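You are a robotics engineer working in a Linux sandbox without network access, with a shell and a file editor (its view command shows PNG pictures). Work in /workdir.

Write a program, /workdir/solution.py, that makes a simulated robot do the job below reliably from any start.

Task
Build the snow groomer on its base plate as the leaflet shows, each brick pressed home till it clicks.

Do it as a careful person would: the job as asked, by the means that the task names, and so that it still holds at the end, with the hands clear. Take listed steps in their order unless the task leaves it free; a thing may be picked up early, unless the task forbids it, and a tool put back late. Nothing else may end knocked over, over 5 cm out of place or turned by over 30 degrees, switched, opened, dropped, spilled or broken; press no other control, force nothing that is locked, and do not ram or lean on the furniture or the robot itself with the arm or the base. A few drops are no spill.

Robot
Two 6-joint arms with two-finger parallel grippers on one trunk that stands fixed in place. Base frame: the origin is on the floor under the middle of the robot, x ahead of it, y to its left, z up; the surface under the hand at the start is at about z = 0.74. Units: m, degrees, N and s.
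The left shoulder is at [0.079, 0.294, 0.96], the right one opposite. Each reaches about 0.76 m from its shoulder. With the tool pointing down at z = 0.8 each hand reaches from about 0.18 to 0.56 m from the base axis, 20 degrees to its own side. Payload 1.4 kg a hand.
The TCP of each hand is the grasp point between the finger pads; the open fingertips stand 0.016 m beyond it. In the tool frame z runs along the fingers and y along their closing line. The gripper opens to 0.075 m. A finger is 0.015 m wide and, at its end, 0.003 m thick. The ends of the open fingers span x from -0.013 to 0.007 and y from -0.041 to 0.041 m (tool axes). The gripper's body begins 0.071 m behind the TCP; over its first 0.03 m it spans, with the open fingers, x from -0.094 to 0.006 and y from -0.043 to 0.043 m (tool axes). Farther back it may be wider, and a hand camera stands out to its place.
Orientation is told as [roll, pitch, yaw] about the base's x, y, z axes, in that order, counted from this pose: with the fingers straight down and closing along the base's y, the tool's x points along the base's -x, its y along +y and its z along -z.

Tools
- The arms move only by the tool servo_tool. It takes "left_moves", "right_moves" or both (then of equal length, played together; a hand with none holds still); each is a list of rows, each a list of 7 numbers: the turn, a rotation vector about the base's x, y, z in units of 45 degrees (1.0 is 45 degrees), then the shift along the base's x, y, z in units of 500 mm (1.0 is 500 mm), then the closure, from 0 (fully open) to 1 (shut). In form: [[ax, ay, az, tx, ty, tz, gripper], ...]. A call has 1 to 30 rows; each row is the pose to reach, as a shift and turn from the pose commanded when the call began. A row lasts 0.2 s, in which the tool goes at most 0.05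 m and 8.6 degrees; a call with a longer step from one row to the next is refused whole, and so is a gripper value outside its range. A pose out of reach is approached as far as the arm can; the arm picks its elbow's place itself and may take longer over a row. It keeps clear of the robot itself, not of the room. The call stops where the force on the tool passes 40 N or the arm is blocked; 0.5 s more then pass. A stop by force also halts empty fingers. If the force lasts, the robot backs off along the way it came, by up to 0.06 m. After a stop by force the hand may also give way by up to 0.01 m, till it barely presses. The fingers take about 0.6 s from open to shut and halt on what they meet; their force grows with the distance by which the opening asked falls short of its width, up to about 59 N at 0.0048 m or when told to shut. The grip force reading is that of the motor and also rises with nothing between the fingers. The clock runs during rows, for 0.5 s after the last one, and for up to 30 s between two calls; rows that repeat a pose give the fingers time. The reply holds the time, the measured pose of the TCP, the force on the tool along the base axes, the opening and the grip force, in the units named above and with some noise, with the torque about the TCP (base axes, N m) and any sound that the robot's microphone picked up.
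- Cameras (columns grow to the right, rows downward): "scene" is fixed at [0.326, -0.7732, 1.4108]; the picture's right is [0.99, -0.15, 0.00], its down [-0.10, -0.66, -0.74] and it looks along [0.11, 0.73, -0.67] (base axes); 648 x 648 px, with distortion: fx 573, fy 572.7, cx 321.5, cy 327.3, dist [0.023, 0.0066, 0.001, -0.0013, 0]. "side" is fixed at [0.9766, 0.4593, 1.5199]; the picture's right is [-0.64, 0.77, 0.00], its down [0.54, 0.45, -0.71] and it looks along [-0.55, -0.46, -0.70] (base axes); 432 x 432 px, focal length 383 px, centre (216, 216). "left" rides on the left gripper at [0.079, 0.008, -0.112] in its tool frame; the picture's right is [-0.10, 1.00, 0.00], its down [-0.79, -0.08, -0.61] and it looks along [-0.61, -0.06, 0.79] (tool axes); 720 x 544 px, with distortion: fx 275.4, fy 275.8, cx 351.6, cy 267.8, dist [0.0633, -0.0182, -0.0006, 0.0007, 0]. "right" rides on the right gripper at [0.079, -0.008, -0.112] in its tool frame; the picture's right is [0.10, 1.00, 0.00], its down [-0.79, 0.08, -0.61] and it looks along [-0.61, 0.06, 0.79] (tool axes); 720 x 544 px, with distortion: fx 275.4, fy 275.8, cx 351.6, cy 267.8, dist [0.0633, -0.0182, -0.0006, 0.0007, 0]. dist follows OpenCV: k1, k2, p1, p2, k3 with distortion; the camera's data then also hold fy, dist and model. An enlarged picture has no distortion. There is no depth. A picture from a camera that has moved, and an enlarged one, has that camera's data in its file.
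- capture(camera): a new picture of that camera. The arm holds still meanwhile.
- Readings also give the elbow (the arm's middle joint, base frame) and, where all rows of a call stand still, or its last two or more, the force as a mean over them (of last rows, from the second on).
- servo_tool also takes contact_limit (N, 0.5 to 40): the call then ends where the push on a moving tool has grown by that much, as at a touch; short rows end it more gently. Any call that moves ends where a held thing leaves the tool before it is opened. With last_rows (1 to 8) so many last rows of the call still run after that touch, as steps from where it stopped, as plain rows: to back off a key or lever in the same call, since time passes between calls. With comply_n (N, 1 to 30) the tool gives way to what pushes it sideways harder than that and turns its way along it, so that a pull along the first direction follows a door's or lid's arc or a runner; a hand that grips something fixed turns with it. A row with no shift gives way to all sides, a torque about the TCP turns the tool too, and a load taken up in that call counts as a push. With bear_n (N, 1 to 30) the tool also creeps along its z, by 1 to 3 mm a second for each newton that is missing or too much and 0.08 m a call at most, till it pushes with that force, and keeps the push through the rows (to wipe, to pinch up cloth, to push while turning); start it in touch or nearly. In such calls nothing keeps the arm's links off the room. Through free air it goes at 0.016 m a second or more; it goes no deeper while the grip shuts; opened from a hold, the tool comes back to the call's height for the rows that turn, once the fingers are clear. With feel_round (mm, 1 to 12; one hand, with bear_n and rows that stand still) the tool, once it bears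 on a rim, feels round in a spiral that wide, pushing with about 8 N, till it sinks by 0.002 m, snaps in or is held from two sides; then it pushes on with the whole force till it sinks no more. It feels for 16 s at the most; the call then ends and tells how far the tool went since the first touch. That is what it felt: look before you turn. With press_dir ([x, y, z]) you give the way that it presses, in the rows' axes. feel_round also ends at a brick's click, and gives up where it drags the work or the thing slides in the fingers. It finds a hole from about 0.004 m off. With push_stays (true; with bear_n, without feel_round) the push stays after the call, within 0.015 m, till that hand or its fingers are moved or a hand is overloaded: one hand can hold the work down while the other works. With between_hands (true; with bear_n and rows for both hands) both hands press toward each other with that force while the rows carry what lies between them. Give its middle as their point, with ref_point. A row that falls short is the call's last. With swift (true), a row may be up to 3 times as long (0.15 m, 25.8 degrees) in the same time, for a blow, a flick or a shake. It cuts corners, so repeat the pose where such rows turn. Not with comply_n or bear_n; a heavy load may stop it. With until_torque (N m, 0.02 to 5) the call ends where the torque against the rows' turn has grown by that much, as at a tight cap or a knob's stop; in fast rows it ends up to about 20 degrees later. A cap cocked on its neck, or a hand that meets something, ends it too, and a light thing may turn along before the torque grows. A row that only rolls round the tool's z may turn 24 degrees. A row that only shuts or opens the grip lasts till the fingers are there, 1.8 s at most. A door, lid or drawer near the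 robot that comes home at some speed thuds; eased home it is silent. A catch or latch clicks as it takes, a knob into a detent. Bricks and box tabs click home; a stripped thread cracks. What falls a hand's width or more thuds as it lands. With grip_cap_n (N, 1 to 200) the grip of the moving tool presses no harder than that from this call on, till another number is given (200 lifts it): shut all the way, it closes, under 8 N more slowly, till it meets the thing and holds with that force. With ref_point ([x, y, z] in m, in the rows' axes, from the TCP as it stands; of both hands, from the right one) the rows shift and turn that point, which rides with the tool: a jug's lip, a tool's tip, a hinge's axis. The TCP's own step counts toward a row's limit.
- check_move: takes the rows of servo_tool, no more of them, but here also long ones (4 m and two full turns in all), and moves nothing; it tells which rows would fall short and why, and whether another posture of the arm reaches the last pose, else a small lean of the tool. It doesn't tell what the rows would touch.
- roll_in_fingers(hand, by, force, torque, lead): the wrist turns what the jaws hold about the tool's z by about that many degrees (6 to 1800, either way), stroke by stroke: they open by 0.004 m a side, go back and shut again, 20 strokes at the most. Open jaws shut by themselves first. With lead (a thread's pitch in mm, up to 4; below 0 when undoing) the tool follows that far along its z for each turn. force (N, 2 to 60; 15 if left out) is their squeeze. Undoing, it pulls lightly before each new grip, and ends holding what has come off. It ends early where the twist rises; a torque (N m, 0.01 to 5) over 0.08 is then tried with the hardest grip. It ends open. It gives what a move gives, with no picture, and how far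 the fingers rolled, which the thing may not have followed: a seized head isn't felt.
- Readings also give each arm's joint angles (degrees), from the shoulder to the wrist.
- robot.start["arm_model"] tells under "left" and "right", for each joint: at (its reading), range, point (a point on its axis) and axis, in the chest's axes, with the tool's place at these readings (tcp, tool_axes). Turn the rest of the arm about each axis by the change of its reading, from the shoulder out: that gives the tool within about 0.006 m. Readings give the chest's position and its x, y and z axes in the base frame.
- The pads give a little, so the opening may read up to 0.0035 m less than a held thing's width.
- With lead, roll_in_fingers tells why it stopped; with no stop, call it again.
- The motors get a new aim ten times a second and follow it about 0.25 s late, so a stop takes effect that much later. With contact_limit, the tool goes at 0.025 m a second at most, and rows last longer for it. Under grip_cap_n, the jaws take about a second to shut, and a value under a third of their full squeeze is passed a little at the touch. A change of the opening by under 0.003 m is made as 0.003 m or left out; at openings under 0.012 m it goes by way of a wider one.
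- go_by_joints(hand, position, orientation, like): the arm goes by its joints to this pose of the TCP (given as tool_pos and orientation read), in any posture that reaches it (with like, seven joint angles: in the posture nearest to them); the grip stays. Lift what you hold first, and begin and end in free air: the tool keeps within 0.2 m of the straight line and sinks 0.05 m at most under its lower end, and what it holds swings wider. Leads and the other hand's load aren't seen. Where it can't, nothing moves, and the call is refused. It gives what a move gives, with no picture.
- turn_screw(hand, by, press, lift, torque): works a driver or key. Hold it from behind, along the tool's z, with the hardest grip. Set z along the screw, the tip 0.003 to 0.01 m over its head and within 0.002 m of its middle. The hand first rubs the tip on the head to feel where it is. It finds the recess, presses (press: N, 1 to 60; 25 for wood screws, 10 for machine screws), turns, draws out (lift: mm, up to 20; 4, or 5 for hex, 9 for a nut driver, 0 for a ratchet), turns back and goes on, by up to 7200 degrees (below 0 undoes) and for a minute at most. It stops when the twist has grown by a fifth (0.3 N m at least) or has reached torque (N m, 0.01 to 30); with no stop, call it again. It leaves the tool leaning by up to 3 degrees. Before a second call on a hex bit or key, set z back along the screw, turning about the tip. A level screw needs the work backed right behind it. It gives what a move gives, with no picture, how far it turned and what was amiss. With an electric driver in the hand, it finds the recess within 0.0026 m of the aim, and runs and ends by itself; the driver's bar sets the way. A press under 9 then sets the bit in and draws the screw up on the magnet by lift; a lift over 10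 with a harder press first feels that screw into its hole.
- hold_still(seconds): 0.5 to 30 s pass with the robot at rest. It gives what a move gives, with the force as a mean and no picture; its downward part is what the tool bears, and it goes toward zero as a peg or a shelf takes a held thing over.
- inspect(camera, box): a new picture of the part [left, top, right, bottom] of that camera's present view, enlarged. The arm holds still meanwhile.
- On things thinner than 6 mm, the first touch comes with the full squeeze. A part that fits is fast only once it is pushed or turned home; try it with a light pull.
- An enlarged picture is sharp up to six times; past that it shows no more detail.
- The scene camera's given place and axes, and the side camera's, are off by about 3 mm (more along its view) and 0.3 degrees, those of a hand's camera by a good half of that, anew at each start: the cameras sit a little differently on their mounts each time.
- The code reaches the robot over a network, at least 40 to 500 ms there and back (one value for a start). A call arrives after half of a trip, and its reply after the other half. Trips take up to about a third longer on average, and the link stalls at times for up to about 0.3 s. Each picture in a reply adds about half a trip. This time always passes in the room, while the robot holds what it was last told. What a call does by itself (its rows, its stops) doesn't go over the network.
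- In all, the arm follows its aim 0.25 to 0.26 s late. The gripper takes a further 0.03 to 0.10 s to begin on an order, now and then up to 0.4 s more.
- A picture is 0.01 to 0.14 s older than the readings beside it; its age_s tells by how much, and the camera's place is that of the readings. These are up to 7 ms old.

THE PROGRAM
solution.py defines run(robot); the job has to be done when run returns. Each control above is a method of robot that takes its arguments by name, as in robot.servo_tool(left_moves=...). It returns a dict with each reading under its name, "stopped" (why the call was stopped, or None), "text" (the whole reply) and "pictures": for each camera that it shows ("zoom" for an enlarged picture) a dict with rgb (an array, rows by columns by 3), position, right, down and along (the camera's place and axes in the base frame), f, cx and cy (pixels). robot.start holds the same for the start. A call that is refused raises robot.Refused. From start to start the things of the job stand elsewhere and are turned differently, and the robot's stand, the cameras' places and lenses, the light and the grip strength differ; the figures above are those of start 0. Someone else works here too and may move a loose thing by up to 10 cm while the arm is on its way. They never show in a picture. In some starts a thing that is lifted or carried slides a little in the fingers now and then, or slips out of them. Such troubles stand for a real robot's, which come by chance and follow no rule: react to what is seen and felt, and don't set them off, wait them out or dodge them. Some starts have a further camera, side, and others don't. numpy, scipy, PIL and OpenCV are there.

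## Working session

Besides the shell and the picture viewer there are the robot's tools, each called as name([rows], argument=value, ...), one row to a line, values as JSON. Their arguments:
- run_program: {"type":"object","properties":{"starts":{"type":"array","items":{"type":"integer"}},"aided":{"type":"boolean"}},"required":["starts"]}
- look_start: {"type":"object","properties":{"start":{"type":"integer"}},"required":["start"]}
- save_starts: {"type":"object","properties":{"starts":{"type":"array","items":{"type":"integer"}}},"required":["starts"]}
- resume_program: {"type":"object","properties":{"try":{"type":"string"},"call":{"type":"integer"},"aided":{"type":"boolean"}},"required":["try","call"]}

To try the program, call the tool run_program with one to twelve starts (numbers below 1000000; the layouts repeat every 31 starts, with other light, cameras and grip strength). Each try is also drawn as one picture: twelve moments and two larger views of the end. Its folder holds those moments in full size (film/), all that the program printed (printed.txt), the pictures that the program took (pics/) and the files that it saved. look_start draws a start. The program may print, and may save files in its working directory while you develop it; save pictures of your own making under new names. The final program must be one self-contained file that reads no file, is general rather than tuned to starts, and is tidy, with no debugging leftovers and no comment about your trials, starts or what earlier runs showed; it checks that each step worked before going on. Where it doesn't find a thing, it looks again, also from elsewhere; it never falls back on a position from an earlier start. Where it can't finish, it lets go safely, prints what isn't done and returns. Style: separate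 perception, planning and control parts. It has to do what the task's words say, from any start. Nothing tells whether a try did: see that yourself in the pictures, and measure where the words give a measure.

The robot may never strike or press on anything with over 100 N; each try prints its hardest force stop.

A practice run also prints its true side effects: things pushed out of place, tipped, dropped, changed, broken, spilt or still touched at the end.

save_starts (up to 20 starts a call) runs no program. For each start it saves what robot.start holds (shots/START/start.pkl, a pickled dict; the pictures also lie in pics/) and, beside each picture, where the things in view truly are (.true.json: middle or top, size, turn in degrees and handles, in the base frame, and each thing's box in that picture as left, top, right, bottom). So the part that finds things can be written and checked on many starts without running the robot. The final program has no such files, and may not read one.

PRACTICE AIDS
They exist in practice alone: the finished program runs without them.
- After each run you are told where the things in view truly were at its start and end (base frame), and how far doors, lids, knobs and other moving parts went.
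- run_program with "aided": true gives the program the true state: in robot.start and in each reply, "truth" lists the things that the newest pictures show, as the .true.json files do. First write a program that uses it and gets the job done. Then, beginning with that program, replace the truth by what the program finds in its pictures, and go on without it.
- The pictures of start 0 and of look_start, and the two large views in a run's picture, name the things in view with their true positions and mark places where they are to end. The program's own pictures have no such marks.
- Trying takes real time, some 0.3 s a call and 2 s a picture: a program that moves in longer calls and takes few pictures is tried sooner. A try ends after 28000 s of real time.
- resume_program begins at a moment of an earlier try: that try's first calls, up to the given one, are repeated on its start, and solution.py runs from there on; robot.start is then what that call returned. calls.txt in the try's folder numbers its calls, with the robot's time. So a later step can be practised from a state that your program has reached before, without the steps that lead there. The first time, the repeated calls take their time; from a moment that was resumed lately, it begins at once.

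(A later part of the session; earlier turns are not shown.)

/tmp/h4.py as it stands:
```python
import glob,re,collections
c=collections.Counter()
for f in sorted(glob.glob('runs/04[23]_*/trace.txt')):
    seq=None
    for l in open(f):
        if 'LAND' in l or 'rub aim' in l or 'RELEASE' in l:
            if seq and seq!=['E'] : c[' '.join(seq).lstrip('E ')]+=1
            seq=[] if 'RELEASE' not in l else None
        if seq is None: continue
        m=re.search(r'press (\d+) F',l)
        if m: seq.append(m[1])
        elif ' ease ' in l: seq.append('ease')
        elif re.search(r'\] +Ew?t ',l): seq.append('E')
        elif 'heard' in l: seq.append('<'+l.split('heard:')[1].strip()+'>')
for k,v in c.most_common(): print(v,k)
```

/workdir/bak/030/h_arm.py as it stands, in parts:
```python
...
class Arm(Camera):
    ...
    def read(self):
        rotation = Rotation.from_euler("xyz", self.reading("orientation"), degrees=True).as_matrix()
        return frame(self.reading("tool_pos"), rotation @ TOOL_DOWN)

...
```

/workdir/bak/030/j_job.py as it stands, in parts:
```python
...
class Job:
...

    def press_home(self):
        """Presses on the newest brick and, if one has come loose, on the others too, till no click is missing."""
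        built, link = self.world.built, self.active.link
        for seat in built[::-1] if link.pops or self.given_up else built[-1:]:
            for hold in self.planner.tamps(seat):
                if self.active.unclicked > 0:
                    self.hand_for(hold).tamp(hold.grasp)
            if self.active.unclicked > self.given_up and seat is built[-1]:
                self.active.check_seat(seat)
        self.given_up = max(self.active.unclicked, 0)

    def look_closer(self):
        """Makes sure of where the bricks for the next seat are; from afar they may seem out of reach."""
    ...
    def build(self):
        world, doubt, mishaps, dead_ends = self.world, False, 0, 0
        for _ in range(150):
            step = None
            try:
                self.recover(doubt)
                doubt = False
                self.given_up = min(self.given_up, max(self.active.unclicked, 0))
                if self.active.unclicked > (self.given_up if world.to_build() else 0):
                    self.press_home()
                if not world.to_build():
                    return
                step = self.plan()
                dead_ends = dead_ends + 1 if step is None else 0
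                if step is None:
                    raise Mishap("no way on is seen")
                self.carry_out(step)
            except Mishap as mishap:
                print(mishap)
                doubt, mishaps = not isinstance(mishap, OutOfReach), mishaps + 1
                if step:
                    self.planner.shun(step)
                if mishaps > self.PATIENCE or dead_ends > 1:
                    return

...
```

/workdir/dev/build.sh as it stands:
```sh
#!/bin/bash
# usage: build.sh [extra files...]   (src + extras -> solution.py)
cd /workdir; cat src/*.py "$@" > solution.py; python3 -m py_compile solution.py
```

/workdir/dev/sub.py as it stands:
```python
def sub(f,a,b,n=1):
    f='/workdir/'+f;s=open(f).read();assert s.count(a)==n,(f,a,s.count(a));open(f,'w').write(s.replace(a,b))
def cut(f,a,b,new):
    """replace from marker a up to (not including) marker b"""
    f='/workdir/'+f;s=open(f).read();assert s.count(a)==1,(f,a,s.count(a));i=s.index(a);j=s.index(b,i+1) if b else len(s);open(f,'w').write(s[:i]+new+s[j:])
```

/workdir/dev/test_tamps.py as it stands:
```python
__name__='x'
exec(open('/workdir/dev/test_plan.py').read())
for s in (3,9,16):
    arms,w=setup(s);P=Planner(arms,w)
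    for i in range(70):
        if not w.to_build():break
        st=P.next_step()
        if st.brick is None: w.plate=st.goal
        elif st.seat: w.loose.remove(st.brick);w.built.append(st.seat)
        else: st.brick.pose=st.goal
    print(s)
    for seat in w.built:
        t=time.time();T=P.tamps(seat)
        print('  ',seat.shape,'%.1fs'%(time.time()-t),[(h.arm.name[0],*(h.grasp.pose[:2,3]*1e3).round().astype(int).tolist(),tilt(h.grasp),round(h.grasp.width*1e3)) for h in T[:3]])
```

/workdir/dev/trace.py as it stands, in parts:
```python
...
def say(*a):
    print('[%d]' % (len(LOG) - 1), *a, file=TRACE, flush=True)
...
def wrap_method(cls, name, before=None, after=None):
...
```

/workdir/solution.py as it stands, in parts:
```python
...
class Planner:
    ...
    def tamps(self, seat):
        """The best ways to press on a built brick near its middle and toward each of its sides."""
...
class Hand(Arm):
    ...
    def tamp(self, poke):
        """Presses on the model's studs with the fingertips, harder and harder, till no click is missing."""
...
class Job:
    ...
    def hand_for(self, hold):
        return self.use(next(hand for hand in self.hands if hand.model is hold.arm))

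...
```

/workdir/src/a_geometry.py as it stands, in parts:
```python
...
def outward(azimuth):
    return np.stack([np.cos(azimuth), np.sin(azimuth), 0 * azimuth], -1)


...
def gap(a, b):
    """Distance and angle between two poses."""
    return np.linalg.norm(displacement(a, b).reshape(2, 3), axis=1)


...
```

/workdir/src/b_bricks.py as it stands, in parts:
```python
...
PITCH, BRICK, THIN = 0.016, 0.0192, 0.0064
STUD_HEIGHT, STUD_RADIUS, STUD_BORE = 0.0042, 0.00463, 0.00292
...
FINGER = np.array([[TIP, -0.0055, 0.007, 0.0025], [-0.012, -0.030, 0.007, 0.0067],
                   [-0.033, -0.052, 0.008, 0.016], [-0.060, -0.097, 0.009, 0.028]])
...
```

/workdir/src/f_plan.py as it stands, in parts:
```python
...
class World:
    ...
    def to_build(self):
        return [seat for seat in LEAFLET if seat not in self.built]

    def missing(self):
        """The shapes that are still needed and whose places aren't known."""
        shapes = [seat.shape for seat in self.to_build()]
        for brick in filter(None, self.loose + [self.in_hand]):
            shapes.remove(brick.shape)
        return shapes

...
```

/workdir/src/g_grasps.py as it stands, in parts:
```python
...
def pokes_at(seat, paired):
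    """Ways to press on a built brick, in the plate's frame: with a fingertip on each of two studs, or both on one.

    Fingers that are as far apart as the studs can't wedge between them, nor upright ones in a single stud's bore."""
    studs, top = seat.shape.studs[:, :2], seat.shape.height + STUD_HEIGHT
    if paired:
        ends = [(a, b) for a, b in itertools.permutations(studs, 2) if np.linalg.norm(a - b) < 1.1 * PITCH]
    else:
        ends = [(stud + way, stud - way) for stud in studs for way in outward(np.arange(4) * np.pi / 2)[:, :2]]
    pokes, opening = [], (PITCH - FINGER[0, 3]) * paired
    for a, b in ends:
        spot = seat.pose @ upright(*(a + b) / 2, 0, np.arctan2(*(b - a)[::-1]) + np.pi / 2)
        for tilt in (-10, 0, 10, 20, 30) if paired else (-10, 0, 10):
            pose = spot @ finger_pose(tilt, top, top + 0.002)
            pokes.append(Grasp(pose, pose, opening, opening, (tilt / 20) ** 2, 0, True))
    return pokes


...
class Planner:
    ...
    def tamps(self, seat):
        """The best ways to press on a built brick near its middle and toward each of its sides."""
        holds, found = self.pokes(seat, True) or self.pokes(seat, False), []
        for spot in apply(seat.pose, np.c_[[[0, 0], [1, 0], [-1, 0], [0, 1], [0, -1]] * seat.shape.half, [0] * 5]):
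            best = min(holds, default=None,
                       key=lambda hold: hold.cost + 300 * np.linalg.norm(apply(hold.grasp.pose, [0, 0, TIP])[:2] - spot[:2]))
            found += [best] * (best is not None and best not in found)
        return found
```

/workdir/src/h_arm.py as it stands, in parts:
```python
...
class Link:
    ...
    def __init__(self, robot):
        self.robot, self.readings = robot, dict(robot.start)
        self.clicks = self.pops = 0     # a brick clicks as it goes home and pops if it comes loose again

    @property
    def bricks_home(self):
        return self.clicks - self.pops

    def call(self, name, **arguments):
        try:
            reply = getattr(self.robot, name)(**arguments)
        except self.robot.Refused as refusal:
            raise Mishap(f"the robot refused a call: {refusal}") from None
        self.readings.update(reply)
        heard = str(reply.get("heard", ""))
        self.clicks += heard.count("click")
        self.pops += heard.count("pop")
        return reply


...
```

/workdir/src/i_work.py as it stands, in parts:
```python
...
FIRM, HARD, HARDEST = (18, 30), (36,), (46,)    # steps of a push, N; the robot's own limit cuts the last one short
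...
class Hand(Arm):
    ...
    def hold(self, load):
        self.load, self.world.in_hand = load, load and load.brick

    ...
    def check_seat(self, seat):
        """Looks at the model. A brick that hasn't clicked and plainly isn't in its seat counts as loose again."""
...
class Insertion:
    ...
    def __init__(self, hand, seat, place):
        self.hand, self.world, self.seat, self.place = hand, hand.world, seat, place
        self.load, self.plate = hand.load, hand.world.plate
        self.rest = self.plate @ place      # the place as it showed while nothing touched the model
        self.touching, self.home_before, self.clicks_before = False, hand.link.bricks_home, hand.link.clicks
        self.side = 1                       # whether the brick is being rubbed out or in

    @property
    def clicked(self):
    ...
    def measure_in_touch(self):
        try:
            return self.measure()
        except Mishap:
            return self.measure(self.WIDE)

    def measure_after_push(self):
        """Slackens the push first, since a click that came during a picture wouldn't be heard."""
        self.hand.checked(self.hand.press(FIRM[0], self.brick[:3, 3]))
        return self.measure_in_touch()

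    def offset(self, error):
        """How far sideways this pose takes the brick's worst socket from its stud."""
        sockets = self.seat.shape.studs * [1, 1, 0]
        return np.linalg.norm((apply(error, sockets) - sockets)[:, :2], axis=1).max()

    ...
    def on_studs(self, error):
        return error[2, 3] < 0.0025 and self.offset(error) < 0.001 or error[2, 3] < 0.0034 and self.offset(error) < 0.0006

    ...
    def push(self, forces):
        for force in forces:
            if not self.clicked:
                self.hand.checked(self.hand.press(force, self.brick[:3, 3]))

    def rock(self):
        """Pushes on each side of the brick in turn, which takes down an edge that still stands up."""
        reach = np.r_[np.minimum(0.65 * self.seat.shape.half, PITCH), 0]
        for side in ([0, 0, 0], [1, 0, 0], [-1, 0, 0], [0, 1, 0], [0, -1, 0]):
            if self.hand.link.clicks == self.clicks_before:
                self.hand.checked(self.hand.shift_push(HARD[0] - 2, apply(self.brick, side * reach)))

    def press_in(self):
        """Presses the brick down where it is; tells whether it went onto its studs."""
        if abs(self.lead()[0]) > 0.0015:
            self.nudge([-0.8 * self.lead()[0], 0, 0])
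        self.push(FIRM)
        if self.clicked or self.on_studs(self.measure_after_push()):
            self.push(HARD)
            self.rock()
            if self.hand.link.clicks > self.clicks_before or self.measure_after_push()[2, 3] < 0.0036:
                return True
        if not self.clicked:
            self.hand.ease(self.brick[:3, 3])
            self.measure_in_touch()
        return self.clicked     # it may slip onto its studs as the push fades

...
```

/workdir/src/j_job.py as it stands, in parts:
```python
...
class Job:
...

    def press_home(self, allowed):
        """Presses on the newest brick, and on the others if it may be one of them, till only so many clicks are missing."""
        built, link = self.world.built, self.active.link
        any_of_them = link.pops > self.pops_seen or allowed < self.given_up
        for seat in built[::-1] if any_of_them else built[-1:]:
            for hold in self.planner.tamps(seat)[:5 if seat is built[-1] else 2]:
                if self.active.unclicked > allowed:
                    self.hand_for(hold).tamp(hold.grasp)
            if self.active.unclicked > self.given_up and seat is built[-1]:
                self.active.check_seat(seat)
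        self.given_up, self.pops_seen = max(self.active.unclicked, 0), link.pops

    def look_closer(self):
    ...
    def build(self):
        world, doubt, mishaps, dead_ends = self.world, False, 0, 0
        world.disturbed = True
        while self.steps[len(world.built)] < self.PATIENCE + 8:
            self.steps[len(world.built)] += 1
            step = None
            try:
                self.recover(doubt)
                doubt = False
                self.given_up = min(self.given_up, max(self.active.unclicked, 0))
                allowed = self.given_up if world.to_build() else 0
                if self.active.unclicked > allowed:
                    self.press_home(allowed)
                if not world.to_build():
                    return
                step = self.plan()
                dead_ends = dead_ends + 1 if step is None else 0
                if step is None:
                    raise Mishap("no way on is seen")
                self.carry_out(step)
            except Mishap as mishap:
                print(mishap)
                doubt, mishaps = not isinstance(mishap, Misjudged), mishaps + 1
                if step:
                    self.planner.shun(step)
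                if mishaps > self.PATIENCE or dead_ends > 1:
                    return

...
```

```bash
cd /workdir; cat > /tmp/e.py <<'E'
exec(open('/workdir/dev/sub.py').read())
sub('src/h_arm.py','''        self.clicks = self.pops = 0     # a brick clicks as it goes home and pops if it comes loose again

    @property
    def bricks_home(self):
        return self.clicks - self.pops
''','''        self.clicks = self.pops = 0     # a brick clicks as it goes home and pops if it comes loose again
        self.deaf = False               # whether the awaited click may have come during a picture, which tells no sound

    @property
    def bricks_home(self):
        return self.clicks - self.pops

    def presume_click(self):
        """Counts the click that a picture may have hidden, once all else shows that it must have come."""
        self.clicks, self.deaf = self.clicks + self.deaf, False

    def at_most_home(self, count):
        """A click too many follows a pop that went unheard."""
        self.clicks -= max(self.bricks_home - count, 0)
''')
sub('src/h_arm.py','''        self.clicks += heard.count("click")
''','''        if "pop" in heard.partition("click")[0]:
            self.presume_click()
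        self.deaf = self.deaf and "click" not in heard
        self.clicks += heard.count("click")
''')
cut('src/i_work.py','    def measure_after_push(self):','    def offset(self, error):','''    def measure_unclicked(self):
        """Looks at a brick that has been pushed without a click."""
        error = self.measure_in_touch()
        self.hand.link.deaf |= bool(error[2, 3] < 0.001)
        return error

''')
cut('src/i_work.py','        self.push(FIRM)\n        if self.clicked or self.on_studs','        if not self.clicked:\n            self.hand.ease','''        self.push(FIRM + HARD + FIRM[:1])       # a click often comes late, as the push changes
        if not self.clicked and self.on_studs(self.measure_unclicked()):
            self.rock()
            if self.hand.link.clicks > self.clicks_before or self.measure_unclicked()[2, 3] < 0.0036:
                return True
''')
sub('src/i_work.py','''        self.side = 1                       # whether the brick is being rubbed out or in
''','''        self.side = 1                       # whether the brick is being rubbed out or in
        hand.link.deaf = False
''')
sub('src/j_job.py','''            if self.active.unclicked > self.given_up and seat is built[-1]:
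                self.active.check_seat(seat)
''','''            if self.active.unclicked > self.given_up and seat is built[-1]:
                self.active.check_seat(seat)
                link.presume_click()
''')
sub('src/j_job.py','''                self.given_up = min(self.given_up, max(self.active.unclicked, 0))
                allowed = self.given_up if world.to_build() else 0
                if self.active.unclicked > allowed:
                    self.press_home(allowed)
''','''                self.press_home()
''')
cut('src/j_job.py','    def press_home(self, allowed):','        for seat in built[::-1]','''    def press_home(self):
        """Presses on the newest brick, and on the others if it may be one of them, till no click is missing.

        Clicks that it has given up on are left till the last brick is built."""
        built, link = self.world.built, self.active.link
        link.at_most_home(len(built))
        self.given_up = min(self.given_up, self.active.unclicked)
        allowed = self.given_up if self.world.to_build() else 0
        if self.active.unclicked <= allowed:
            return
        any_of_them = link.pops > self.pops_seen or allowed < self.given_up
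''')
sub('src/g_grasps.py','''    Fingers that are as far apart as the studs can't wedge between them, nor upright ones in a single stud's bore."""''','''    Fingertips as far apart as the studs can't wedge between them, nor those as far apart as a stud's rims in its bore."""''')
sub('src/g_grasps.py','''    pokes, opening = [], (PITCH - FINGER[0, 3]) * paired
''','''    pokes, opening = [], (PITCH if paired else STUD_RADIUS + STUD_BORE - 0.001) - FINGER[0, 3]
''')
sub('src/g_grasps.py','''            found += [best] * (best is not None and best not in found)
''','''            if best and all(gap(best.grasp.pose, hold.grasp.pose)[0] > 0.006 for hold in found):
                found.append(best)
''')
E
python3 /tmp/e.py; grep -n "def press_in" -A16 src/i_work.py; grep -n "def press_home" -A22 src/j_job.py; python3 dev/test_tamps.py | head -17; grep -n "^class Hold" -B1 -A8 src/g_grasps.py
```

```text
495:    def press_in(self):
496-        """Presses the brick down where it is; tells whether it went onto its studs."""
497-        if abs(self.lead()[0]) > 0.0015:
498-            self.nudge([-0.8 * self.lead()[0], 0, 0])
499-        self.push(FIRM + HARD + FIRM[:1])       # a click often comes late, as the push changes
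500-        if not self.clicked and self.on_studs(self.measure_unclicked()):
501-            self.rock()
502-            if self.hand.link.clicks > self.clicks_before or self.measure_unclicked()[2, 3] < 0.0036:
503-                return True
504-        if not self.clicked:
505-            self.hand.ease(self.brick[:3, 3])
506-            self.measure_in_touch()
507-        return self.clicked     # it may slip onto its studs as the push fades
508-
509-    def seek(self):
510-        """Sets the brick down and rubs till it catches, then presses it in; tells whether that worked."""
511-        self.touch_down()
162:    def press_home(self):
163-        """Presses on the newest brick, and on the others if it may be one of them, till no click is missing.
164-
165-        Clicks that it has given up on are left till the last brick is built."""
166-        built, link = self.world.built, self.active.link
167-        link.at_most_home(len(built))
168-        self.given_up = min(self.given_up, self.active.unclicked)
169-        allowed = self.given_up if self.world.to_build() else 0
170-        if self.active.unclicked <= allowed:
171-            return
172-        any_of_them = link.pops > self.pops_seen or allowed < self.given_up
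173-        for seat in built[::-1] if any_of_them else built[-1:]:
174-            for hold in self.planner.tamps(seat)[:5 if seat is built[-1] else 2]:
175-                if self.active.unclicked > allowed:
176-                    self.hand_for(hold).tamp(hold.grasp)
177-            if self.active.unclicked > self.given_up and seat is built[-1]:
178-                self.active.check_seat(seat)
179-                link.presume_click()
180-        self.given_up, self.pops_seen = max(self.active.unclicked, 0), link.pops
181-
182-    def look_closer(self):
183-        """Makes sure of where the bricks for the next seat are; from afar they may seem out of reach."""
184-        for brick in [b for b in self.world.loose if b.shape is self.world.to_build()[0].shape]:
3
   grey 2x4 brick 0.1s [('r', -87, 0, -10, 14), ('r', -71, 0, -10, 14), ('r', -80, 24, 10, 14)]
   yellow 2x4 slope 0.0s [('r', 72, 0, 10, 14), ('r', 72, 16, 10, 14), ('r', 72, -16, 10, 14)]
   black 2x2 slope 0.0s []
   black 2x2 slope 0.0s []
   black 2x4 brick 0.1s []
   black 2x4 brick 0.1s []
   yellow 1x2 brick 0.0s []
   yellow 1x2 brick 0.0s []
   red 2x6 brick 0.1s []
   red 2x6 brick 0.0s [('r', -32, 40, 10, 14)]
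   white 2x4 brick 0.1s []
   red 2x4 plate 0.0s [('r', 0, 24, 10, 14)]
   red 2x4 slope 0.0s []
   grey round brick 0.0s [('r', -24, -24, 0, 4)]
   orange round brick 0.1s [('r', -7, 0, -10, 14), ('r', 9, 0, -10, 14), ('r', 0, 8, 10, 14)]
9
237-@dataclass(eq=False)
238:class Hold:
239-    """A way to take a thing; the bricks in `blockers` have to be moved first."""
240-    cost: float
241-    arm: ArmModel
242-    grasp: Grasp
243-    blockers: list = field(default_factory=list)
244-
245-
246-@dataclass
```

```bash
cd /workdir; grep -n "^def spare_room" -A12 src/g_grasps.py; grep -n "^class Blocks" -A32 src/f_plan.py
```

```text
196:def spare_room(blocks, pose, grasp, opening):
197-    """For each thing, how much more room it leaves the hand than that needs; the need grows away from the tips."""
198-    points = hand_points(grasp.width, opening)
199-    need = 0.001 + 0.05 * (TIP - points[:, 2:])
200-    room = blocks.room(apply(raised(pose, 0.0015 * grasp.touch), points)) - need
201-    return room.min(0).reshape(-1, 2).min(1)
202-
203-
204-def crowding(spare):
205-    return float(((0.01 - spare.clip(0, 0.01)) / 0.01).max(initial=0) ** 2) * 2
206-
207-
208-@functools.lru_cache(None)
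121:class Blocks:
122-    """Upright boxes that stand for things, two for each: one for its body and one for its studs."""
123-
124-    def __init__(self, things):
125-        rows = []
126-        for shape, pose in things:
127-            if tilt_of(pose) < 0.08:
128-                low, high = shape.studs.min(0), shape.studs.max(0)
129-                x, y, top = apply(pose, (low + high) / 2)
130-                rows.append([*pose[:2, 3], yaw_of(pose), *shape.half, top])
131-                rows.append([x, y, yaw_of(pose), *((high - low)[:2] / 2 + STUD_RADIUS), top + STUD_HEIGHT])
132-            else:
133-                points = apply(pose, shape.outline)
134-                centre, sides, angle = cv2.minAreaRect(points[:, :2].astype(np.float32))
135-                rows += [[*centre, np.radians(angle), sides[0] / 2, sides[1] / 2, points[:, 2].max()]] * 2
136-        rows = np.array(rows).reshape(-1, 6)
137-        self.centre, self.yaw, self.half, self.top = rows[:, :2], rows[:, 2], rows[:, 3:5], rows[:, 5]
138-
139-    def beside(self, points):
140-        """The level distance from each point to each box."""
141-        x, y = np.moveaxis(points[..., None, :2] - self.centre, -1, 0)
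142-        cos, sin = np.cos(self.yaw), np.sin(self.yaw)
143-        return np.hypot(np.maximum(abs(x * cos + y * sin) - self.half[:, 0], 0),
144-                        np.maximum(abs(y * cos - x * sin) - self.half[:, 1], 0))
145-
146-    def room(self, points):
147-        """The distance, sideways or upward, from each point to each box."""
148-        return np.maximum(self.beside(points), points[..., 2:] - self.top)
149-
150-    def lift(self, points, aside):
151-        """How far the points have to rise to be over every box that is within `aside` of them."""
152-        return np.where(self.beside(points) < aside, self.top - points[:, 2:], -1).max(initial=-1)
153-
```

```bash
cd /workdir; cat > /tmp/e.py <<'E'
exec(open('/workdir/dev/sub.py').read())
sub('src/g_grasps.py','''for way in outward(np.arange(4) * np.pi / 2)[:, :2]]
    pokes''','''for way in outward(np.arange(8) * np.pi / 4)[:, :2]]
    pokes''')
sub('src/j_job.py','''        allowed = self.given_up if self.world.to_build() else 0
        if self.active.unclicked <= allowed:
            return
        any_of_them = link.pops > self.pops_seen or allowed < self.given_up
        for seat in built[::-1] if any_of_them else built[-1:]:
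''','''        allowed = self.given_up if self.world.to_build() else 0
        any_of_them = link.pops > self.pops_seen or allowed < self.given_up
        for seat in built[::-1] if any_of_them else built[-1:]:
            if self.active.unclicked <= allowed:
                break
''')
E
python3 /tmp/e.py; python3 dev/test_tamps.py | grep -v "black\|white\|grey 2x4\|yellow 2x4\|orange"
```

```text
3
   yellow 1x2 brick 0.0s [('r', 24, -40, 10, 4)]
   yellow 1x2 brick 0.0s [('r', 24, 40, 0, 4)]
   red 2x6 brick 0.1s []
   red 2x6 brick 0.0s [('r', -32, 40, 10, 14)]
   red 2x4 plate 0.0s [('r', 0, 24, 10, 14)]
   red 2x4 slope 0.0s [('r', -24, 24, 10, 4)]
   grey round brick 0.0s [('r', -24, -24, 0, 4)]
9
   yellow 1x2 brick 0.0s [('r', 24, -40, 10, 4)]
   yellow 1x2 brick 0.0s [('r', 24, 40, 10, 4)]
   red 2x6 brick 0.1s []
   red 2x6 brick 0.1s []
   red 2x4 plate 0.0s [('r', 0, -24, 10, 14)]
   red 2x4 slope 0.0s [('r', -24, 24, 10, 4)]
   grey round brick 0.0s [('r', -24, -24, 0, 4)]
16
   yellow 1x2 brick 0.0s [('r', 24, -40, 10, 4)]
   yellow 1x2 brick 0.0s [('r', 24, 40, 0, 4)]
   red 2x6 brick 0.1s []
   red 2x6 brick 0.0s [('r', -32, 40, 10, 14)]
   red 2x4 plate 0.0s [('r', 0, 24, 10, 14)]
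   red 2x4 slope 0.0s [('r', -24, 24, 10, 4)]
   grey round brick 0.0s [('r', -24, -24, 0, 4)]
```

```bash
cd /workdir; cat > exp/masstamp.py <<'E'

def _mass(r, self):
    link = self.active.link
    say('BUILT', len(self.world.built), 'home', link.bricks_home)
    link.clicks -= 1
    try:
        for seat in self.world.built[::-1]:
            for hold in self.planner.tamps(seat)[:2]:
                if hold.grasp.width < 0.01:
                    self.hand_for(hold).tamp(hold.grasp)
    except Mishap as m:
        print('mass', m)
    link.clicks += 1
wrap_method(Job, 'build', after=_mass)
E
cat >> dev/trace.py <<'E'
wrap_method(Link, 'presume_click', before=lambda self: self.deaf and say('   PRESUMED'))
wrap_method(Link, 'at_most_home', before=lambda self, count: self.bricks_home > count and say('   CAPPED'))
E
dev/build.sh dev/trace.py exp/masstamp.py; mkdir -p bak/044; cp src/*.py bak/044/; python3 dev/unused.py; tail -15 solution.py | head -3
```

```text
undefined set()
lines 2967 over 120: 35 over 130: 3 max 135
wrap_method(Link, 'at_most_home', before=lambda self, count: self.bricks_home > count and say('   CAPPED'))

def _mass(r, self):
```

run_program(starts=[188,189,190,191,192,193,194,195])

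```text
start 188: the program ran to its end; ended at 1544 s after 749 calls; force stops 4, the hardest at 48 N; side effects: none; picture: runs/044_start188/film.png
truly, at the start (base frame, m): light blue base plate middle [0.58, -0.097, 0.745], turned 24.0 degrees; yellow two-by-four sloped brick middle [0.596, -0.489, 0.752], turned -54.0 degrees; grey two-by-four brick middle [0.424, 0.208, 0.752], turned -121.0 degrees; black two-by-two sloped brick middle [0.438, -0.622, 0.752], turned -178.0 degrees; black two-by-two sloped brick middle [0.505, -0.39, 0.752], turned -26.0 degrees; black two-by-four brick middle [0.573, -0.244, 0.752], turned -109.0 degrees; black two-by-four brick middle [0.533, 0.146, 0.752], turned -102.0 degrees; red two-by-six brick middle [0.448, 0.096, 0.752], turned 77.0 degrees; yellow one-by-two brick middle [0.405, -0.099, 0.752], turned -174.0 degrees; yellow one-by-two brick middle [0.356, 0.172, 0.752], turned 92.0 degrees; red two-by-six brick middle [0.363, -0.58, 0.752], turned 84.0 degrees; white two-by-four brick middle [0.429, -0.169, 0.752], turned -103.0 degrees; red two-by-four sloped brick middle [0.413, -0.335, 0.752], turned 165.0 degrees; red two-by-four building plate middle [0.487, -0.493, 0.745], turned -72.0 degrees; orange round brick middle [0.599, 0.045, 0.752], turned -76.0 degrees; grey round brick middle [0.359, 0.046, 0.752], turned 15.0 degrees
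truly, at the end (base frame, m): light blue base plate middle [0.436, -0.145, 0.745], turned 104.0 degrees; yellow two-by-four sloped brick middle [0.455, -0.223, 0.758], turned -76.0 degrees; grey two-by-four brick middle [0.417, -0.068, 0.758], turned -166.0 degrees; black two-by-two sloped brick middle [0.475, -0.169, 0.758], turned -76.0 degrees; black two-by-two sloped brick middle [0.413, -0.184, 0.758], turned -76.0 degrees; black two-by-four brick middle [0.401, -0.137, 0.758], turned -76.0 degrees; black two-by-four brick middle [0.463, -0.122, 0.758], turned -76.0 degrees; red two-by-six brick middle [0.429, -0.114, 0.777], turned 14.0 degrees; yellow one-by-two brick middle [0.411, -0.176, 0.777], turned 14.0 degrees; yellow one-by-two brick middle [0.473, -0.161, 0.777], turned 14.0 degrees; red two-by-six brick middle [0.436, -0.145, 0.777], turned -166.0 degrees; white two-by-four brick middle [0.436, -0.145, 0.796], turned -166.0 degrees; red two-by-four sloped brick middle [0.429, -0.114, 0.797], turned 104.0 degrees; red two-by-four building plate middle [0.436, -0.145, 0.809], turned 14.0 degrees; orange round brick middle [0.436, -0.145, 0.822], turned 14.0 degrees; grey round brick middle [0.407, -0.128, 0.816], turned 173.0 degrees
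the yellow 2x4 slope isn't where it was
the base plate isn't where it was
the right hand touched something on its way down

start 189: the program ran to its end; ended at 1061 s after 653 calls; force stops 5, the hardest at 45 N; side effects: none; picture: runs/044_start189/film.png
truly, at the start (base frame, m): light blue base plate middle [0.432, -0.115, 0.745], turned 111.0 degrees; yellow two-by-four sloped brick middle [0.612, -0.445, 0.752], turned -164.0 degrees; grey two-by-four brick middle [0.34, 0.2, 0.752], turned -97.0 degrees; black two-by-two sloped brick middle [0.42, -0.413, 0.752], turned 24.0 degrees; black two-by-two sloped brick middle [0.378, -0.336, 0.752], turned 153.0 degrees; black two-by-four brick middle [0.581, -0.1, 0.752], turned -30.0 degrees; black two-by-four brick middle [0.57, 0.118, 0.752], turned 30.0 degrees; red two-by-six brick middle [0.623, 0.234, 0.752], turned -84.0 degrees; yellow one-by-two brick middle [0.39, 0.064, 0.752], turned -9.0 degrees; yellow one-by-two brick middle [0.353, 0.129, 0.752], turned 162.0 degrees; red two-by-six brick middle [0.63, -0.328, 0.752], turned -32.0 degrees; white two-by-four brick middle [0.328, 0.306, 0.752], turned -121.0 degrees; red two-by-four sloped brick middle [0.386, -0.495, 0.752], turned 133.0 degrees; red two-by-four building plate middle [0.497, -0.573, 0.745], turned -70.0 degrees; orange round brick middle [0.397, 0.265, 0.752], turned 77.0 degrees; grey round brick middle [0.292, -0.086, 0.752], turned 132.0 degrees
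truly, at the end (base frame, m): light blue base plate middle [0.438, -0.118, 0.745], turned 110.0 degrees; yellow two-by-four sloped brick middle [0.466, -0.193, 0.758], turned -70.0 degrees; grey two-by-four brick middle [0.411, -0.043, 0.758], turned -160.0 degrees; black two-by-two sloped brick middle [0.48, -0.137, 0.758], turned -70.0 degrees; black two-by-two sloped brick middle [0.419, -0.159, 0.758], turned -69.0 degrees; black two-by-four brick middle [0.463, -0.092, 0.758], turned -70.0 degrees; black two-by-four brick middle [0.403, -0.114, 0.758], turned -70.0 degrees; red two-by-six brick middle [0.427, -0.088, 0.777], turned 20.0 degrees; yellow one-by-two brick middle [0.477, -0.13, 0.777], turned -160.0 degrees; yellow one-by-two brick middle [0.417, -0.152, 0.777], turned 20.0 degrees; red two-by-six brick middle [0.438, -0.118, 0.777], turned -160.0 degrees; white two-by-four brick middle [0.438, -0.118, 0.797], turned -160.0 degrees; red two-by-four sloped brick middle [0.427, -0.088, 0.797], turned 110.0 degrees; red two-by-four building plate middle [0.438, -0.118, 0.809], turned 20.0 degrees; orange round brick middle [0.438, -0.118, 0.822], turned 111.0 degrees; grey round brick middle [0.408, -0.104, 0.816], turned -40.0 degrees

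start 190: the program ran to its end; ended at 1514 s after 714 calls; force stops 5, the hardest at 43 N; side effects: none; picture: runs/044_start190/film.png
truly, at the start (base frame, m): light blue base plate middle [0.527, -0.096, 0.745], turned 92.0 degrees; yellow two-by-four sloped brick middle [0.495, -0.268, 0.752], turned 83.0 degrees; grey two-by-four brick middle [0.526, 0.09, 0.752], turned -121.0 degrees; black two-by-two sloped brick middle [0.647, -0.402, 0.752], turned -50.0 degrees; black two-by-two sloped brick middle [0.581, -0.453, 0.752], turned 104.0 degrees; black two-by-four brick middle [0.498, -0.402, 0.752], turned 167.0 degrees; black two-by-four brick middle [0.402, -0.02, 0.752], turned -169.0 degrees; red two-by-six brick middle [0.601, 0.359, 0.752], turned -36.0 degrees; yellow one-by-two brick middle [0.677, -0.024, 0.752], turned 180.0 degrees; yellow one-by-two brick middle [0.454, 0.092, 0.752], turned -64.0 degrees; red two-by-six brick middle [0.639, -0.303, 0.752], turned -143.0 degrees; white two-by-four brick middle [0.424, 0.32, 0.752], turned 142.0 degrees; red two-by-four sloped brick middle [0.481, -0.554, 0.752], turned -117.0 degrees; red two-by-four building plate middle [0.373, -0.142, 0.745], turned 90.0 degrees; orange round brick middle [0.374, 0.046, 0.752], turned 122.0 degrees; grey round brick middle [0.517, 0.193, 0.752], turned -179.0 degrees
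truly, at the end (base frame, m): light blue base plate middle [0.496, -0.247, 0.745], turned 74.0 degrees; yellow two-by-four sloped brick middle [0.519, -0.17, 0.758], turned 74.0 degrees; grey two-by-four brick middle [0.474, -0.324, 0.758], turned 164.0 degrees; black two-by-two sloped brick middle [0.474, -0.207, 0.758], turned 74.0 degrees; black two-by-two sloped brick middle [0.536, -0.225, 0.758], turned 74.0 degrees; black two-by-four brick middle [0.522, -0.271, 0.758], turned -106.0 degrees; black two-by-four brick middle [0.461, -0.253, 0.758], turned -106.0 degrees; red two-by-six brick middle [0.487, -0.278, 0.777], turned -16.0 degrees; yellow one-by-two brick middle [0.472, -0.215, 0.777], turned 164.0 degrees; yellow one-by-two brick middle [0.534, -0.233, 0.777], turned -16.0 degrees; red two-by-six brick middle [0.496, -0.247, 0.777], turned -16.0 degrees; white two-by-four brick middle [0.496, -0.247, 0.797], turned -16.0 degrees; red two-by-four sloped brick middle [0.487, -0.278, 0.797], turned -106.0 degrees; red two-by-four building plate middle [0.496, -0.247, 0.809], turned -16.0 degrees; orange round brick middle [0.496, -0.247, 0.822], turned -17.0 degrees; grey round brick middle [0.512, -0.277, 0.816], turned -92.0 degrees

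start 191: the program ran to its end; ended at 1225 s after 772 calls; force stops 4, the hardest at 46 N; side effects: none; picture: runs/044_start191/film.png
truly, at the start (base frame, m): light blue base plate middle [0.489, -0.115, 0.745], turned 94.0 degrees; yellow two-by-four sloped brick middle [0.431, -0.476, 0.752], turned -101.0 degrees; grey two-by-four brick middle [0.339, 0.3, 0.752], turned -15.0 degrees; black two-by-two sloped brick middle [0.709, -0.389, 0.752], turned 18.0 degrees; black two-by-two sloped brick middle [0.474, -0.348, 0.752], turned -5.0 degrees; black two-by-four brick middle [0.66, -0.313, 0.752], turned 117.0 degrees; black two-by-four brick middle [0.436, 0.045, 0.752], turned -96.0 degrees; red two-by-six brick middle [0.421, 0.213, 0.752], turned -127.0 degrees; yellow one-by-two brick middle [0.381, 0.01, 0.752], turned 18.0 degrees; yellow one-by-two brick middle [0.602, 0.057, 0.752], turned 160.0 degrees; red two-by-six brick middle [0.329, -0.411, 0.752], turned 79.0 degrees; white two-by-four brick middle [0.544, 0.325, 0.752], turned 114.0 degrees; red two-by-four sloped brick middle [0.605, -0.508, 0.752], turned 147.0 degrees; red two-by-four building plate middle [0.392, -0.302, 0.745], turned 24.0 degrees; orange round brick middle [0.357, -0.237, 0.752], turned -121.0 degrees; grey round brick middle [0.486, 0.057, 0.752], turned 63.0 degrees
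truly, at the end (base frame, m): light blue base plate middle [0.456, -0.133, 0.745], turned 102.0 degrees; yellow two-by-four sloped brick middle [0.473, -0.211, 0.758], turned -78.0 degrees; grey two-by-four brick middle [0.439, -0.055, 0.758], turned -168.0 degrees; black two-by-two sloped brick middle [0.494, -0.157, 0.758], turned -78.0 degrees; black two-by-two sloped brick middle [0.431, -0.171, 0.758], turned -78.0 degrees; black two-by-four brick middle [0.484, -0.11, 0.758], turned 102.0 degrees; black two-by-four brick middle [0.421, -0.124, 0.758], turned -78.0 degrees; red two-by-six brick middle [0.449, -0.101, 0.777], turned -168.0 degrees; yellow one-by-two brick middle [0.429, -0.163, 0.777], turned 12.0 degrees; yellow one-by-two brick middle [0.492, -0.15, 0.777], turned 12.0 degrees; red two-by-six brick middle [0.456, -0.133, 0.777], turned -168.0 degrees; white two-by-four brick middle [0.456, -0.133, 0.797], turned 12.0 degrees; red two-by-four sloped brick middle [0.449, -0.101, 0.797], turned 102.0 degrees; red two-by-four building plate middle [0.456, -0.133, 0.809], turned 12.0 degrees; orange round brick middle [0.456, -0.133, 0.822], turned -168.0 degrees; grey round brick middle [0.427, -0.114, 0.816], turned -2.0 degrees

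start 192: the program ran to its end; ended at 1458 s after 844 calls; force stops 6, the hardest at 46 N; side effects: none; picture: runs/044_start192/film.png
truly, at the start (base frame, m): light blue base plate middle [0.499, -0.118, 0.745], turned -6.0 degrees; yellow two-by-four sloped brick middle [0.371, -0.261, 0.752], turned -12.0 degrees; grey two-by-four brick middle [0.442, 0.37, 0.752], turned -10.0 degrees; black two-by-two sloped brick middle [0.651, -0.586, 0.752], turned -141.0 degrees; black two-by-two sloped brick middle [0.405, -0.416, 0.752], turned 30.0 degrees; black two-by-four brick middle [0.45, -0.276, 0.752], turned 90.0 degrees; black two-by-four brick middle [0.561, 0.082, 0.752], turned 58.0 degrees; red two-by-six brick middle [0.54, 0.255, 0.752], turned 75.0 degrees; yellow one-by-two brick middle [0.626, 0.016, 0.752], turned -161.0 degrees; yellow one-by-two brick middle [0.574, 0.149, 0.752], turned 167.0 degrees; red two-by-six brick middle [0.496, -0.436, 0.752], turned -87.0 degrees; white two-by-four brick middle [0.411, 0.203, 0.752], turned 43.0 degrees; red two-by-four sloped brick middle [0.734, -0.385, 0.752], turned 147.0 degrees; red two-by-four building plate middle [0.577, -0.271, 0.745], turned 56.0 degrees; orange round brick middle [0.376, 0.054, 0.752], turned -144.0 degrees; grey round brick middle [0.365, -0.07, 0.752], turned 56.0 degrees
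truly, at the end (base frame, m): light blue base plate middle [0.459, -0.145, 0.745], turned -27.0 degrees; yellow two-by-four sloped brick middle [0.388, -0.108, 0.758], turned 153.0 degrees; grey two-by-four brick middle [0.53, -0.181, 0.758], turned -117.0 degrees; black two-by-two sloped brick middle [0.416, -0.159, 0.758], turned 153.0 degrees; black two-by-two sloped brick middle [0.445, -0.102, 0.758], turned 153.0 degrees; black two-by-four brick middle [0.488, -0.123, 0.758], turned -27.0 degrees; black two-by-four brick middle [0.459, -0.18, 0.758], turned -27.0 degrees; red two-by-six brick middle [0.488, -0.159, 0.777], turned -117.0 degrees; yellow one-by-two brick middle [0.423, -0.162, 0.777], turned -117.0 degrees; yellow one-by-two brick middle [0.452, -0.105, 0.777], turned -117.0 degrees; red two-by-six brick middle [0.459, -0.145, 0.777], turned 63.0 degrees; white two-by-four brick middle [0.459, -0.145, 0.796], turned -117.0 degrees; red two-by-four sloped brick middle [0.488, -0.159, 0.797], turned -27.0 degrees; red two-by-four building plate middle [0.459, -0.145, 0.809], turned 63.0 degrees; orange round brick middle [0.459, -0.145, 0.822], turned 63.0 degrees; grey round brick middle [0.491, -0.134, 0.816], turned -104.0 degrees

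start 193: the program ran to its end; ended at 1520 s after 892 calls; force stops 4, the hardest at 46 N; side effects: none; picture: runs/044_start193/film.png
truly, at the start (base frame, m): light blue base plate middle [0.62, -0.016, 0.745], turned 21.0 degrees; yellow two-by-four sloped brick middle [0.651, -0.49, 0.752], turned 132.0 degrees; grey two-by-four brick middle [0.57, 0.192, 0.752], turned -87.0 degrees; black two-by-two sloped brick middle [0.443, -0.422, 0.752], turned 159.0 degrees; black two-by-two sloped brick middle [0.533, -0.376, 0.752], turned 19.0 degrees; black two-by-four brick middle [0.636, -0.289, 0.752], turned 19.0 degrees; black two-by-four brick middle [0.441, 0.185, 0.752], turned 61.0 degrees; red two-by-six brick middle [0.544, 0.305, 0.752], turned 132.0 degrees; yellow one-by-two brick middle [0.473, -0.109, 0.752], turned -94.0 degrees; yellow one-by-two brick middle [0.428, 0.28, 0.752], turned -166.0 degrees; red two-by-six brick middle [0.527, -0.484, 0.752], turned 65.0 degrees; white two-by-four brick middle [0.416, 0.046, 0.752], turned -8.0 degrees; red two-by-four sloped brick middle [0.452, -0.274, 0.752], turned -118.0 degrees; red two-by-four building plate middle [0.592, -0.176, 0.745], turned 110.0 degrees; orange round brick middle [0.501, 0.388, 0.752], turned -84.0 degrees; grey round brick middle [0.62, 0.14, 0.752], turned -165.0 degrees
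truly, at the end (base frame, m): light blue base plate middle [0.475, -0.165, 0.745], turned 91.0 degrees; yellow two-by-four sloped brick middle [0.473, -0.085, 0.758], turned 91.0 degrees; grey two-by-four brick middle [0.477, -0.245, 0.758], turned 1.0 degrees; black two-by-two sloped brick middle [0.506, -0.133, 0.758], turned 91.0 degrees; black two-by-two sloped brick middle [0.442, -0.134, 0.758], turned 91.0 degrees; black two-by-four brick middle [0.508, -0.181, 0.758], turned -89.0 degrees; black two-by-four brick middle [0.444, -0.182, 0.758], turned 91.0 degrees; red two-by-six brick middle [0.476, -0.197, 0.777], turned 1.0 degrees; yellow one-by-two brick middle [0.507, -0.141, 0.777], turned 2.0 degrees; yellow one-by-two brick middle [0.443, -0.142, 0.777], turned 1.0 degrees; red two-by-six brick middle [0.475, -0.165, 0.777], turned -179.0 degrees; white two-by-four brick middle [0.475, -0.165, 0.797], turned 1.0 degrees; red two-by-four sloped brick middle [0.476, -0.197, 0.797], turned -89.0 degrees; red two-by-four building plate middle [0.475, -0.165, 0.809], turned -179.0 degrees; orange round brick middle [0.475, -0.166, 0.822], turned 92.0 degrees; grey round brick middle [0.5, -0.189, 0.816], turned -52.0 degrees

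start 194: the program ran to its end; ended at 1559 s after 830 calls; force stops 8, the hardest at 45 N; side effects: none; picture: runs/044_start194/film.png
truly, at the start (base frame, m): light blue base plate middle [0.596, -0.054, 0.745], turned -100.0 degrees; yellow two-by-four sloped brick middle [0.425, 0.142, 0.752], turned 99.0 degrees; grey two-by-four brick middle [0.579, 0.157, 0.752], turned 48.0 degrees; black two-by-two sloped brick middle [0.614, -0.318, 0.752], turned -79.0 degrees; black two-by-two sloped brick middle [0.372, -0.055, 0.752], turned 126.0 degrees; black two-by-four brick middle [0.408, -0.388, 0.752], turned 59.0 degrees; black two-by-four brick middle [0.446, -0.068, 0.752], turned -62.0 degrees; red two-by-six brick middle [0.414, 0.343, 0.752], turned 76.0 degrees; yellow one-by-two brick middle [0.657, 0.314, 0.752], turned 106.0 degrees; yellow one-by-two brick middle [0.371, 0.239, 0.752], turned -126.0 degrees; red two-by-six brick middle [0.577, -0.209, 0.752], turned 180.0 degrees; white two-by-four brick middle [0.399, 0.031, 0.752], turned -168.0 degrees; red two-by-four sloped brick middle [0.551, -0.504, 0.752], turned 29.0 degrees; red two-by-four building plate middle [0.528, -0.355, 0.745], turned -66.0 degrees; orange round brick middle [0.493, 0.223, 0.752], turned 169.0 degrees; grey round brick middle [0.372, 0.187, 0.752], turned 170.0 degrees
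truly, at the end (base frame, m): light blue base plate middle [0.438, -0.197, 0.745], turned -102.0 degrees; yellow two-by-four sloped brick middle [0.422, -0.276, 0.758], turned -102.0 degrees; grey two-by-four brick middle [0.454, -0.119, 0.758], turned -12.0 degrees; black two-by-two sloped brick middle [0.463, -0.235, 0.758], turned -102.0 degrees; black two-by-two sloped brick middle [0.4, -0.222, 0.758], turned -102.0 degrees; black two-by-four brick middle [0.41, -0.175, 0.758], turned 78.0 degrees; black two-by-four brick middle [0.473, -0.188, 0.758], turned 78.0 degrees; red two-by-six brick middle [0.445, -0.166, 0.777], turned 168.0 degrees; yellow one-by-two brick middle [0.464, -0.227, 0.777], turned 168.0 degrees; yellow one-by-two brick middle [0.402, -0.214, 0.777], turned 168.0 degrees; red two-by-six brick middle [0.438, -0.197, 0.777], turned 168.0 degrees; white two-by-four brick middle [0.438, -0.197, 0.797], turned 168.0 degrees; red two-by-four sloped brick middle [0.445, -0.166, 0.797], turned 78.0 degrees; red two-by-four building plate middle [0.438, -0.198, 0.809], turned -12.0 degrees; orange round brick middle [0.438, -0.198, 0.822], turned 78.0 degrees; grey round brick middle [0.419, -0.169, 0.816], turned -133.0 degrees
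the grey 2x4 brick isn't where it was

start 195: the program ran to its end; ended at 1299 s after 825 calls; force stops 4, the hardest at 47 N; side effects: none; picture: runs/044_start195/film.png
truly, at the start (base frame, m): light blue base plate middle [0.571, -0.113, 0.745], turned 98.0 degrees; yellow two-by-four sloped brick middle [0.55, -0.308, 0.752], turned -15.0 degrees; grey two-by-four brick middle [0.519, 0.051, 0.752], turned -179.0 degrees; black two-by-two sloped brick middle [0.352, -0.379, 0.752], turned -82.0 degrees; black two-by-two sloped brick middle [0.551, -0.447, 0.752], turned 51.0 degrees; black two-by-four brick middle [0.429, -0.502, 0.752], turned 58.0 degrees; black two-by-four brick middle [0.52, 0.143, 0.752], turned -52.0 degrees; red two-by-six brick middle [0.496, 0.334, 0.752], turned 133.0 degrees; yellow one-by-two brick middle [0.404, 0.347, 0.752], turned 15.0 degrees; yellow one-by-two brick middle [0.364, 0.199, 0.752], turned -119.0 degrees; red two-by-six brick middle [0.412, -0.02, 0.752], turned -143.0 degrees; white two-by-four brick middle [0.343, -0.231, 0.752], turned 172.0 degrees; red two-by-four sloped brick middle [0.374, -0.158, 0.752], turned 0.0 degrees; red two-by-four building plate middle [0.454, -0.23, 0.745], turned -98.0 degrees; orange round brick middle [0.405, 0.125, 0.752], turned 66.0 degrees; grey round brick middle [0.452, 0.217, 0.752], turned -140.0 degrees
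truly, at the end (base frame, m): light blue base plate middle [0.449, -0.167, 0.745], turned 104.0 degrees; yellow two-by-four sloped brick middle [0.469, -0.245, 0.758], turned -76.0 degrees; grey two-by-four brick middle [0.43, -0.09, 0.758], turned -166.0 degrees; black two-by-two sloped brick middle [0.426, -0.206, 0.758], turned -76.0 degrees; black two-by-two sloped brick middle [0.488, -0.191, 0.758], turned -76.0 degrees; black two-by-four brick middle [0.415, -0.159, 0.758], turned 104.0 degrees; black two-by-four brick middle [0.477, -0.144, 0.758], turned -76.0 degrees; red two-by-six brick middle [0.442, -0.136, 0.777], turned -166.0 degrees; yellow one-by-two brick middle [0.486, -0.183, 0.777], turned 14.0 degrees; yellow one-by-two brick middle [0.424, -0.198, 0.777], turned -166.0 degrees; red two-by-six brick middle [0.449, -0.167, 0.777], turned -166.0 degrees; white two-by-four brick middle [0.449, -0.167, 0.797], turned -166.0 degrees; red two-by-four sloped brick middle [0.442, -0.136, 0.797], turned 104.0 degrees; red two-by-four building plate middle [0.449, -0.167, 0.809], turned -166.0 degrees; orange round brick middle [0.449, -0.168, 0.822], turned 14.0 degrees; grey round brick middle [0.42, -0.15, 0.816], turned -176.0 degrees
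the orange round brick isn't where it was
```

```bash
cd /workdir; grep "BUILT\|FINISH\|PRESUMED\|CAPPED\|MISHAP\|pop" runs/044_*/trace.txt | sed 's/runs.044_start//; s/.trace.txt//; s/  */ /g' | cut -c1-70; sed -i 's/04\[23\]/044/' /tmp/h4.py; python3 /tmp/h4.py
```

```text
188:[134] MISHAP the yellow 2x4 slope isn't where it was
188:[148] MISHAP the base plate isn't where it was
188:[302] MISHAP the right hand touched something on its way down
188:[387] ~ {} heard: pop
188:[701] BUILT 15 home 15
188:[749] FINISH built 15 home 15 t=1544 plate 435.6 -144.2 742.2 0.0 
189:[589] ~ {} heard: pop
189:[604] BUILT 15 home 15
189:[653] FINISH built 15 home 15 t=1061 plate 437.5 -117.7 740.8 0.0 
190:[664] BUILT 15 home 15
190:[714] FINISH built 15 home 15 t=1514 plate 497.4 -248.6 740.4 0.0 
191:[724] BUILT 15 home 15
191:[772] FINISH built 15 home 15 t=1224 plate 455.2 -132.8 739.7 0.0 
192:[746] ~ {} heard: pop, click
192:[803] PRESUMED
192:[803] BUILT 15 home 15
192:[844] FINISH built 15 home 16 t=1458 plate 459.2 -143.3 740.9 0.0 
193:[306] ~ {} heard: pop, click
193:[451] ~ {} heard: click, pop
193:[453] ~ {} heard: pop, click, pop
193:[844] BUILT 15 home 15
193:[892] FINISH built 15 home 15 t=1520 plate 475.8 -166.0 740.2 0.0 
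194:[117] MISHAP the grey 2x4 brick isn't where it was
194:[473] ~ {} heard: pop, click
194:[529] PRESUMED
194:[782] BUILT 15 home 15
194:[830] FINISH built 15 home 15 t=1559 plate 431.7 -198.0 740.9 -0.0
195:[480] ~ {} heard: click, pop
195:[736] MISHAP the orange round brick isn't where it was
195:[778] BUILT 15 home 15
195:[825] FINISH built 15 home 15 t=1299 plate 449.7 -167.0 740.7 0.0 
59 18 <click> 30
46 <click> 18
7 18 30 36 18 E ease E
4 18 30 <click> 36
3 18 30 36 <click> 18
1 18 30 36 18 E <click> 99
1 
1 18 30 36 18 E 99 99 <click> 99
1 <pop, click> 18 30 36 18 E
1 18 <click, pop> 30 <click> 36
1 18 30 36 18 E 99 <click> 99
1 18 30 <pop, click> 36 18 E
1 18 30 36 18 E <click> ease E
1 18 30 36 18 E 99 99 99 99 99 E
```

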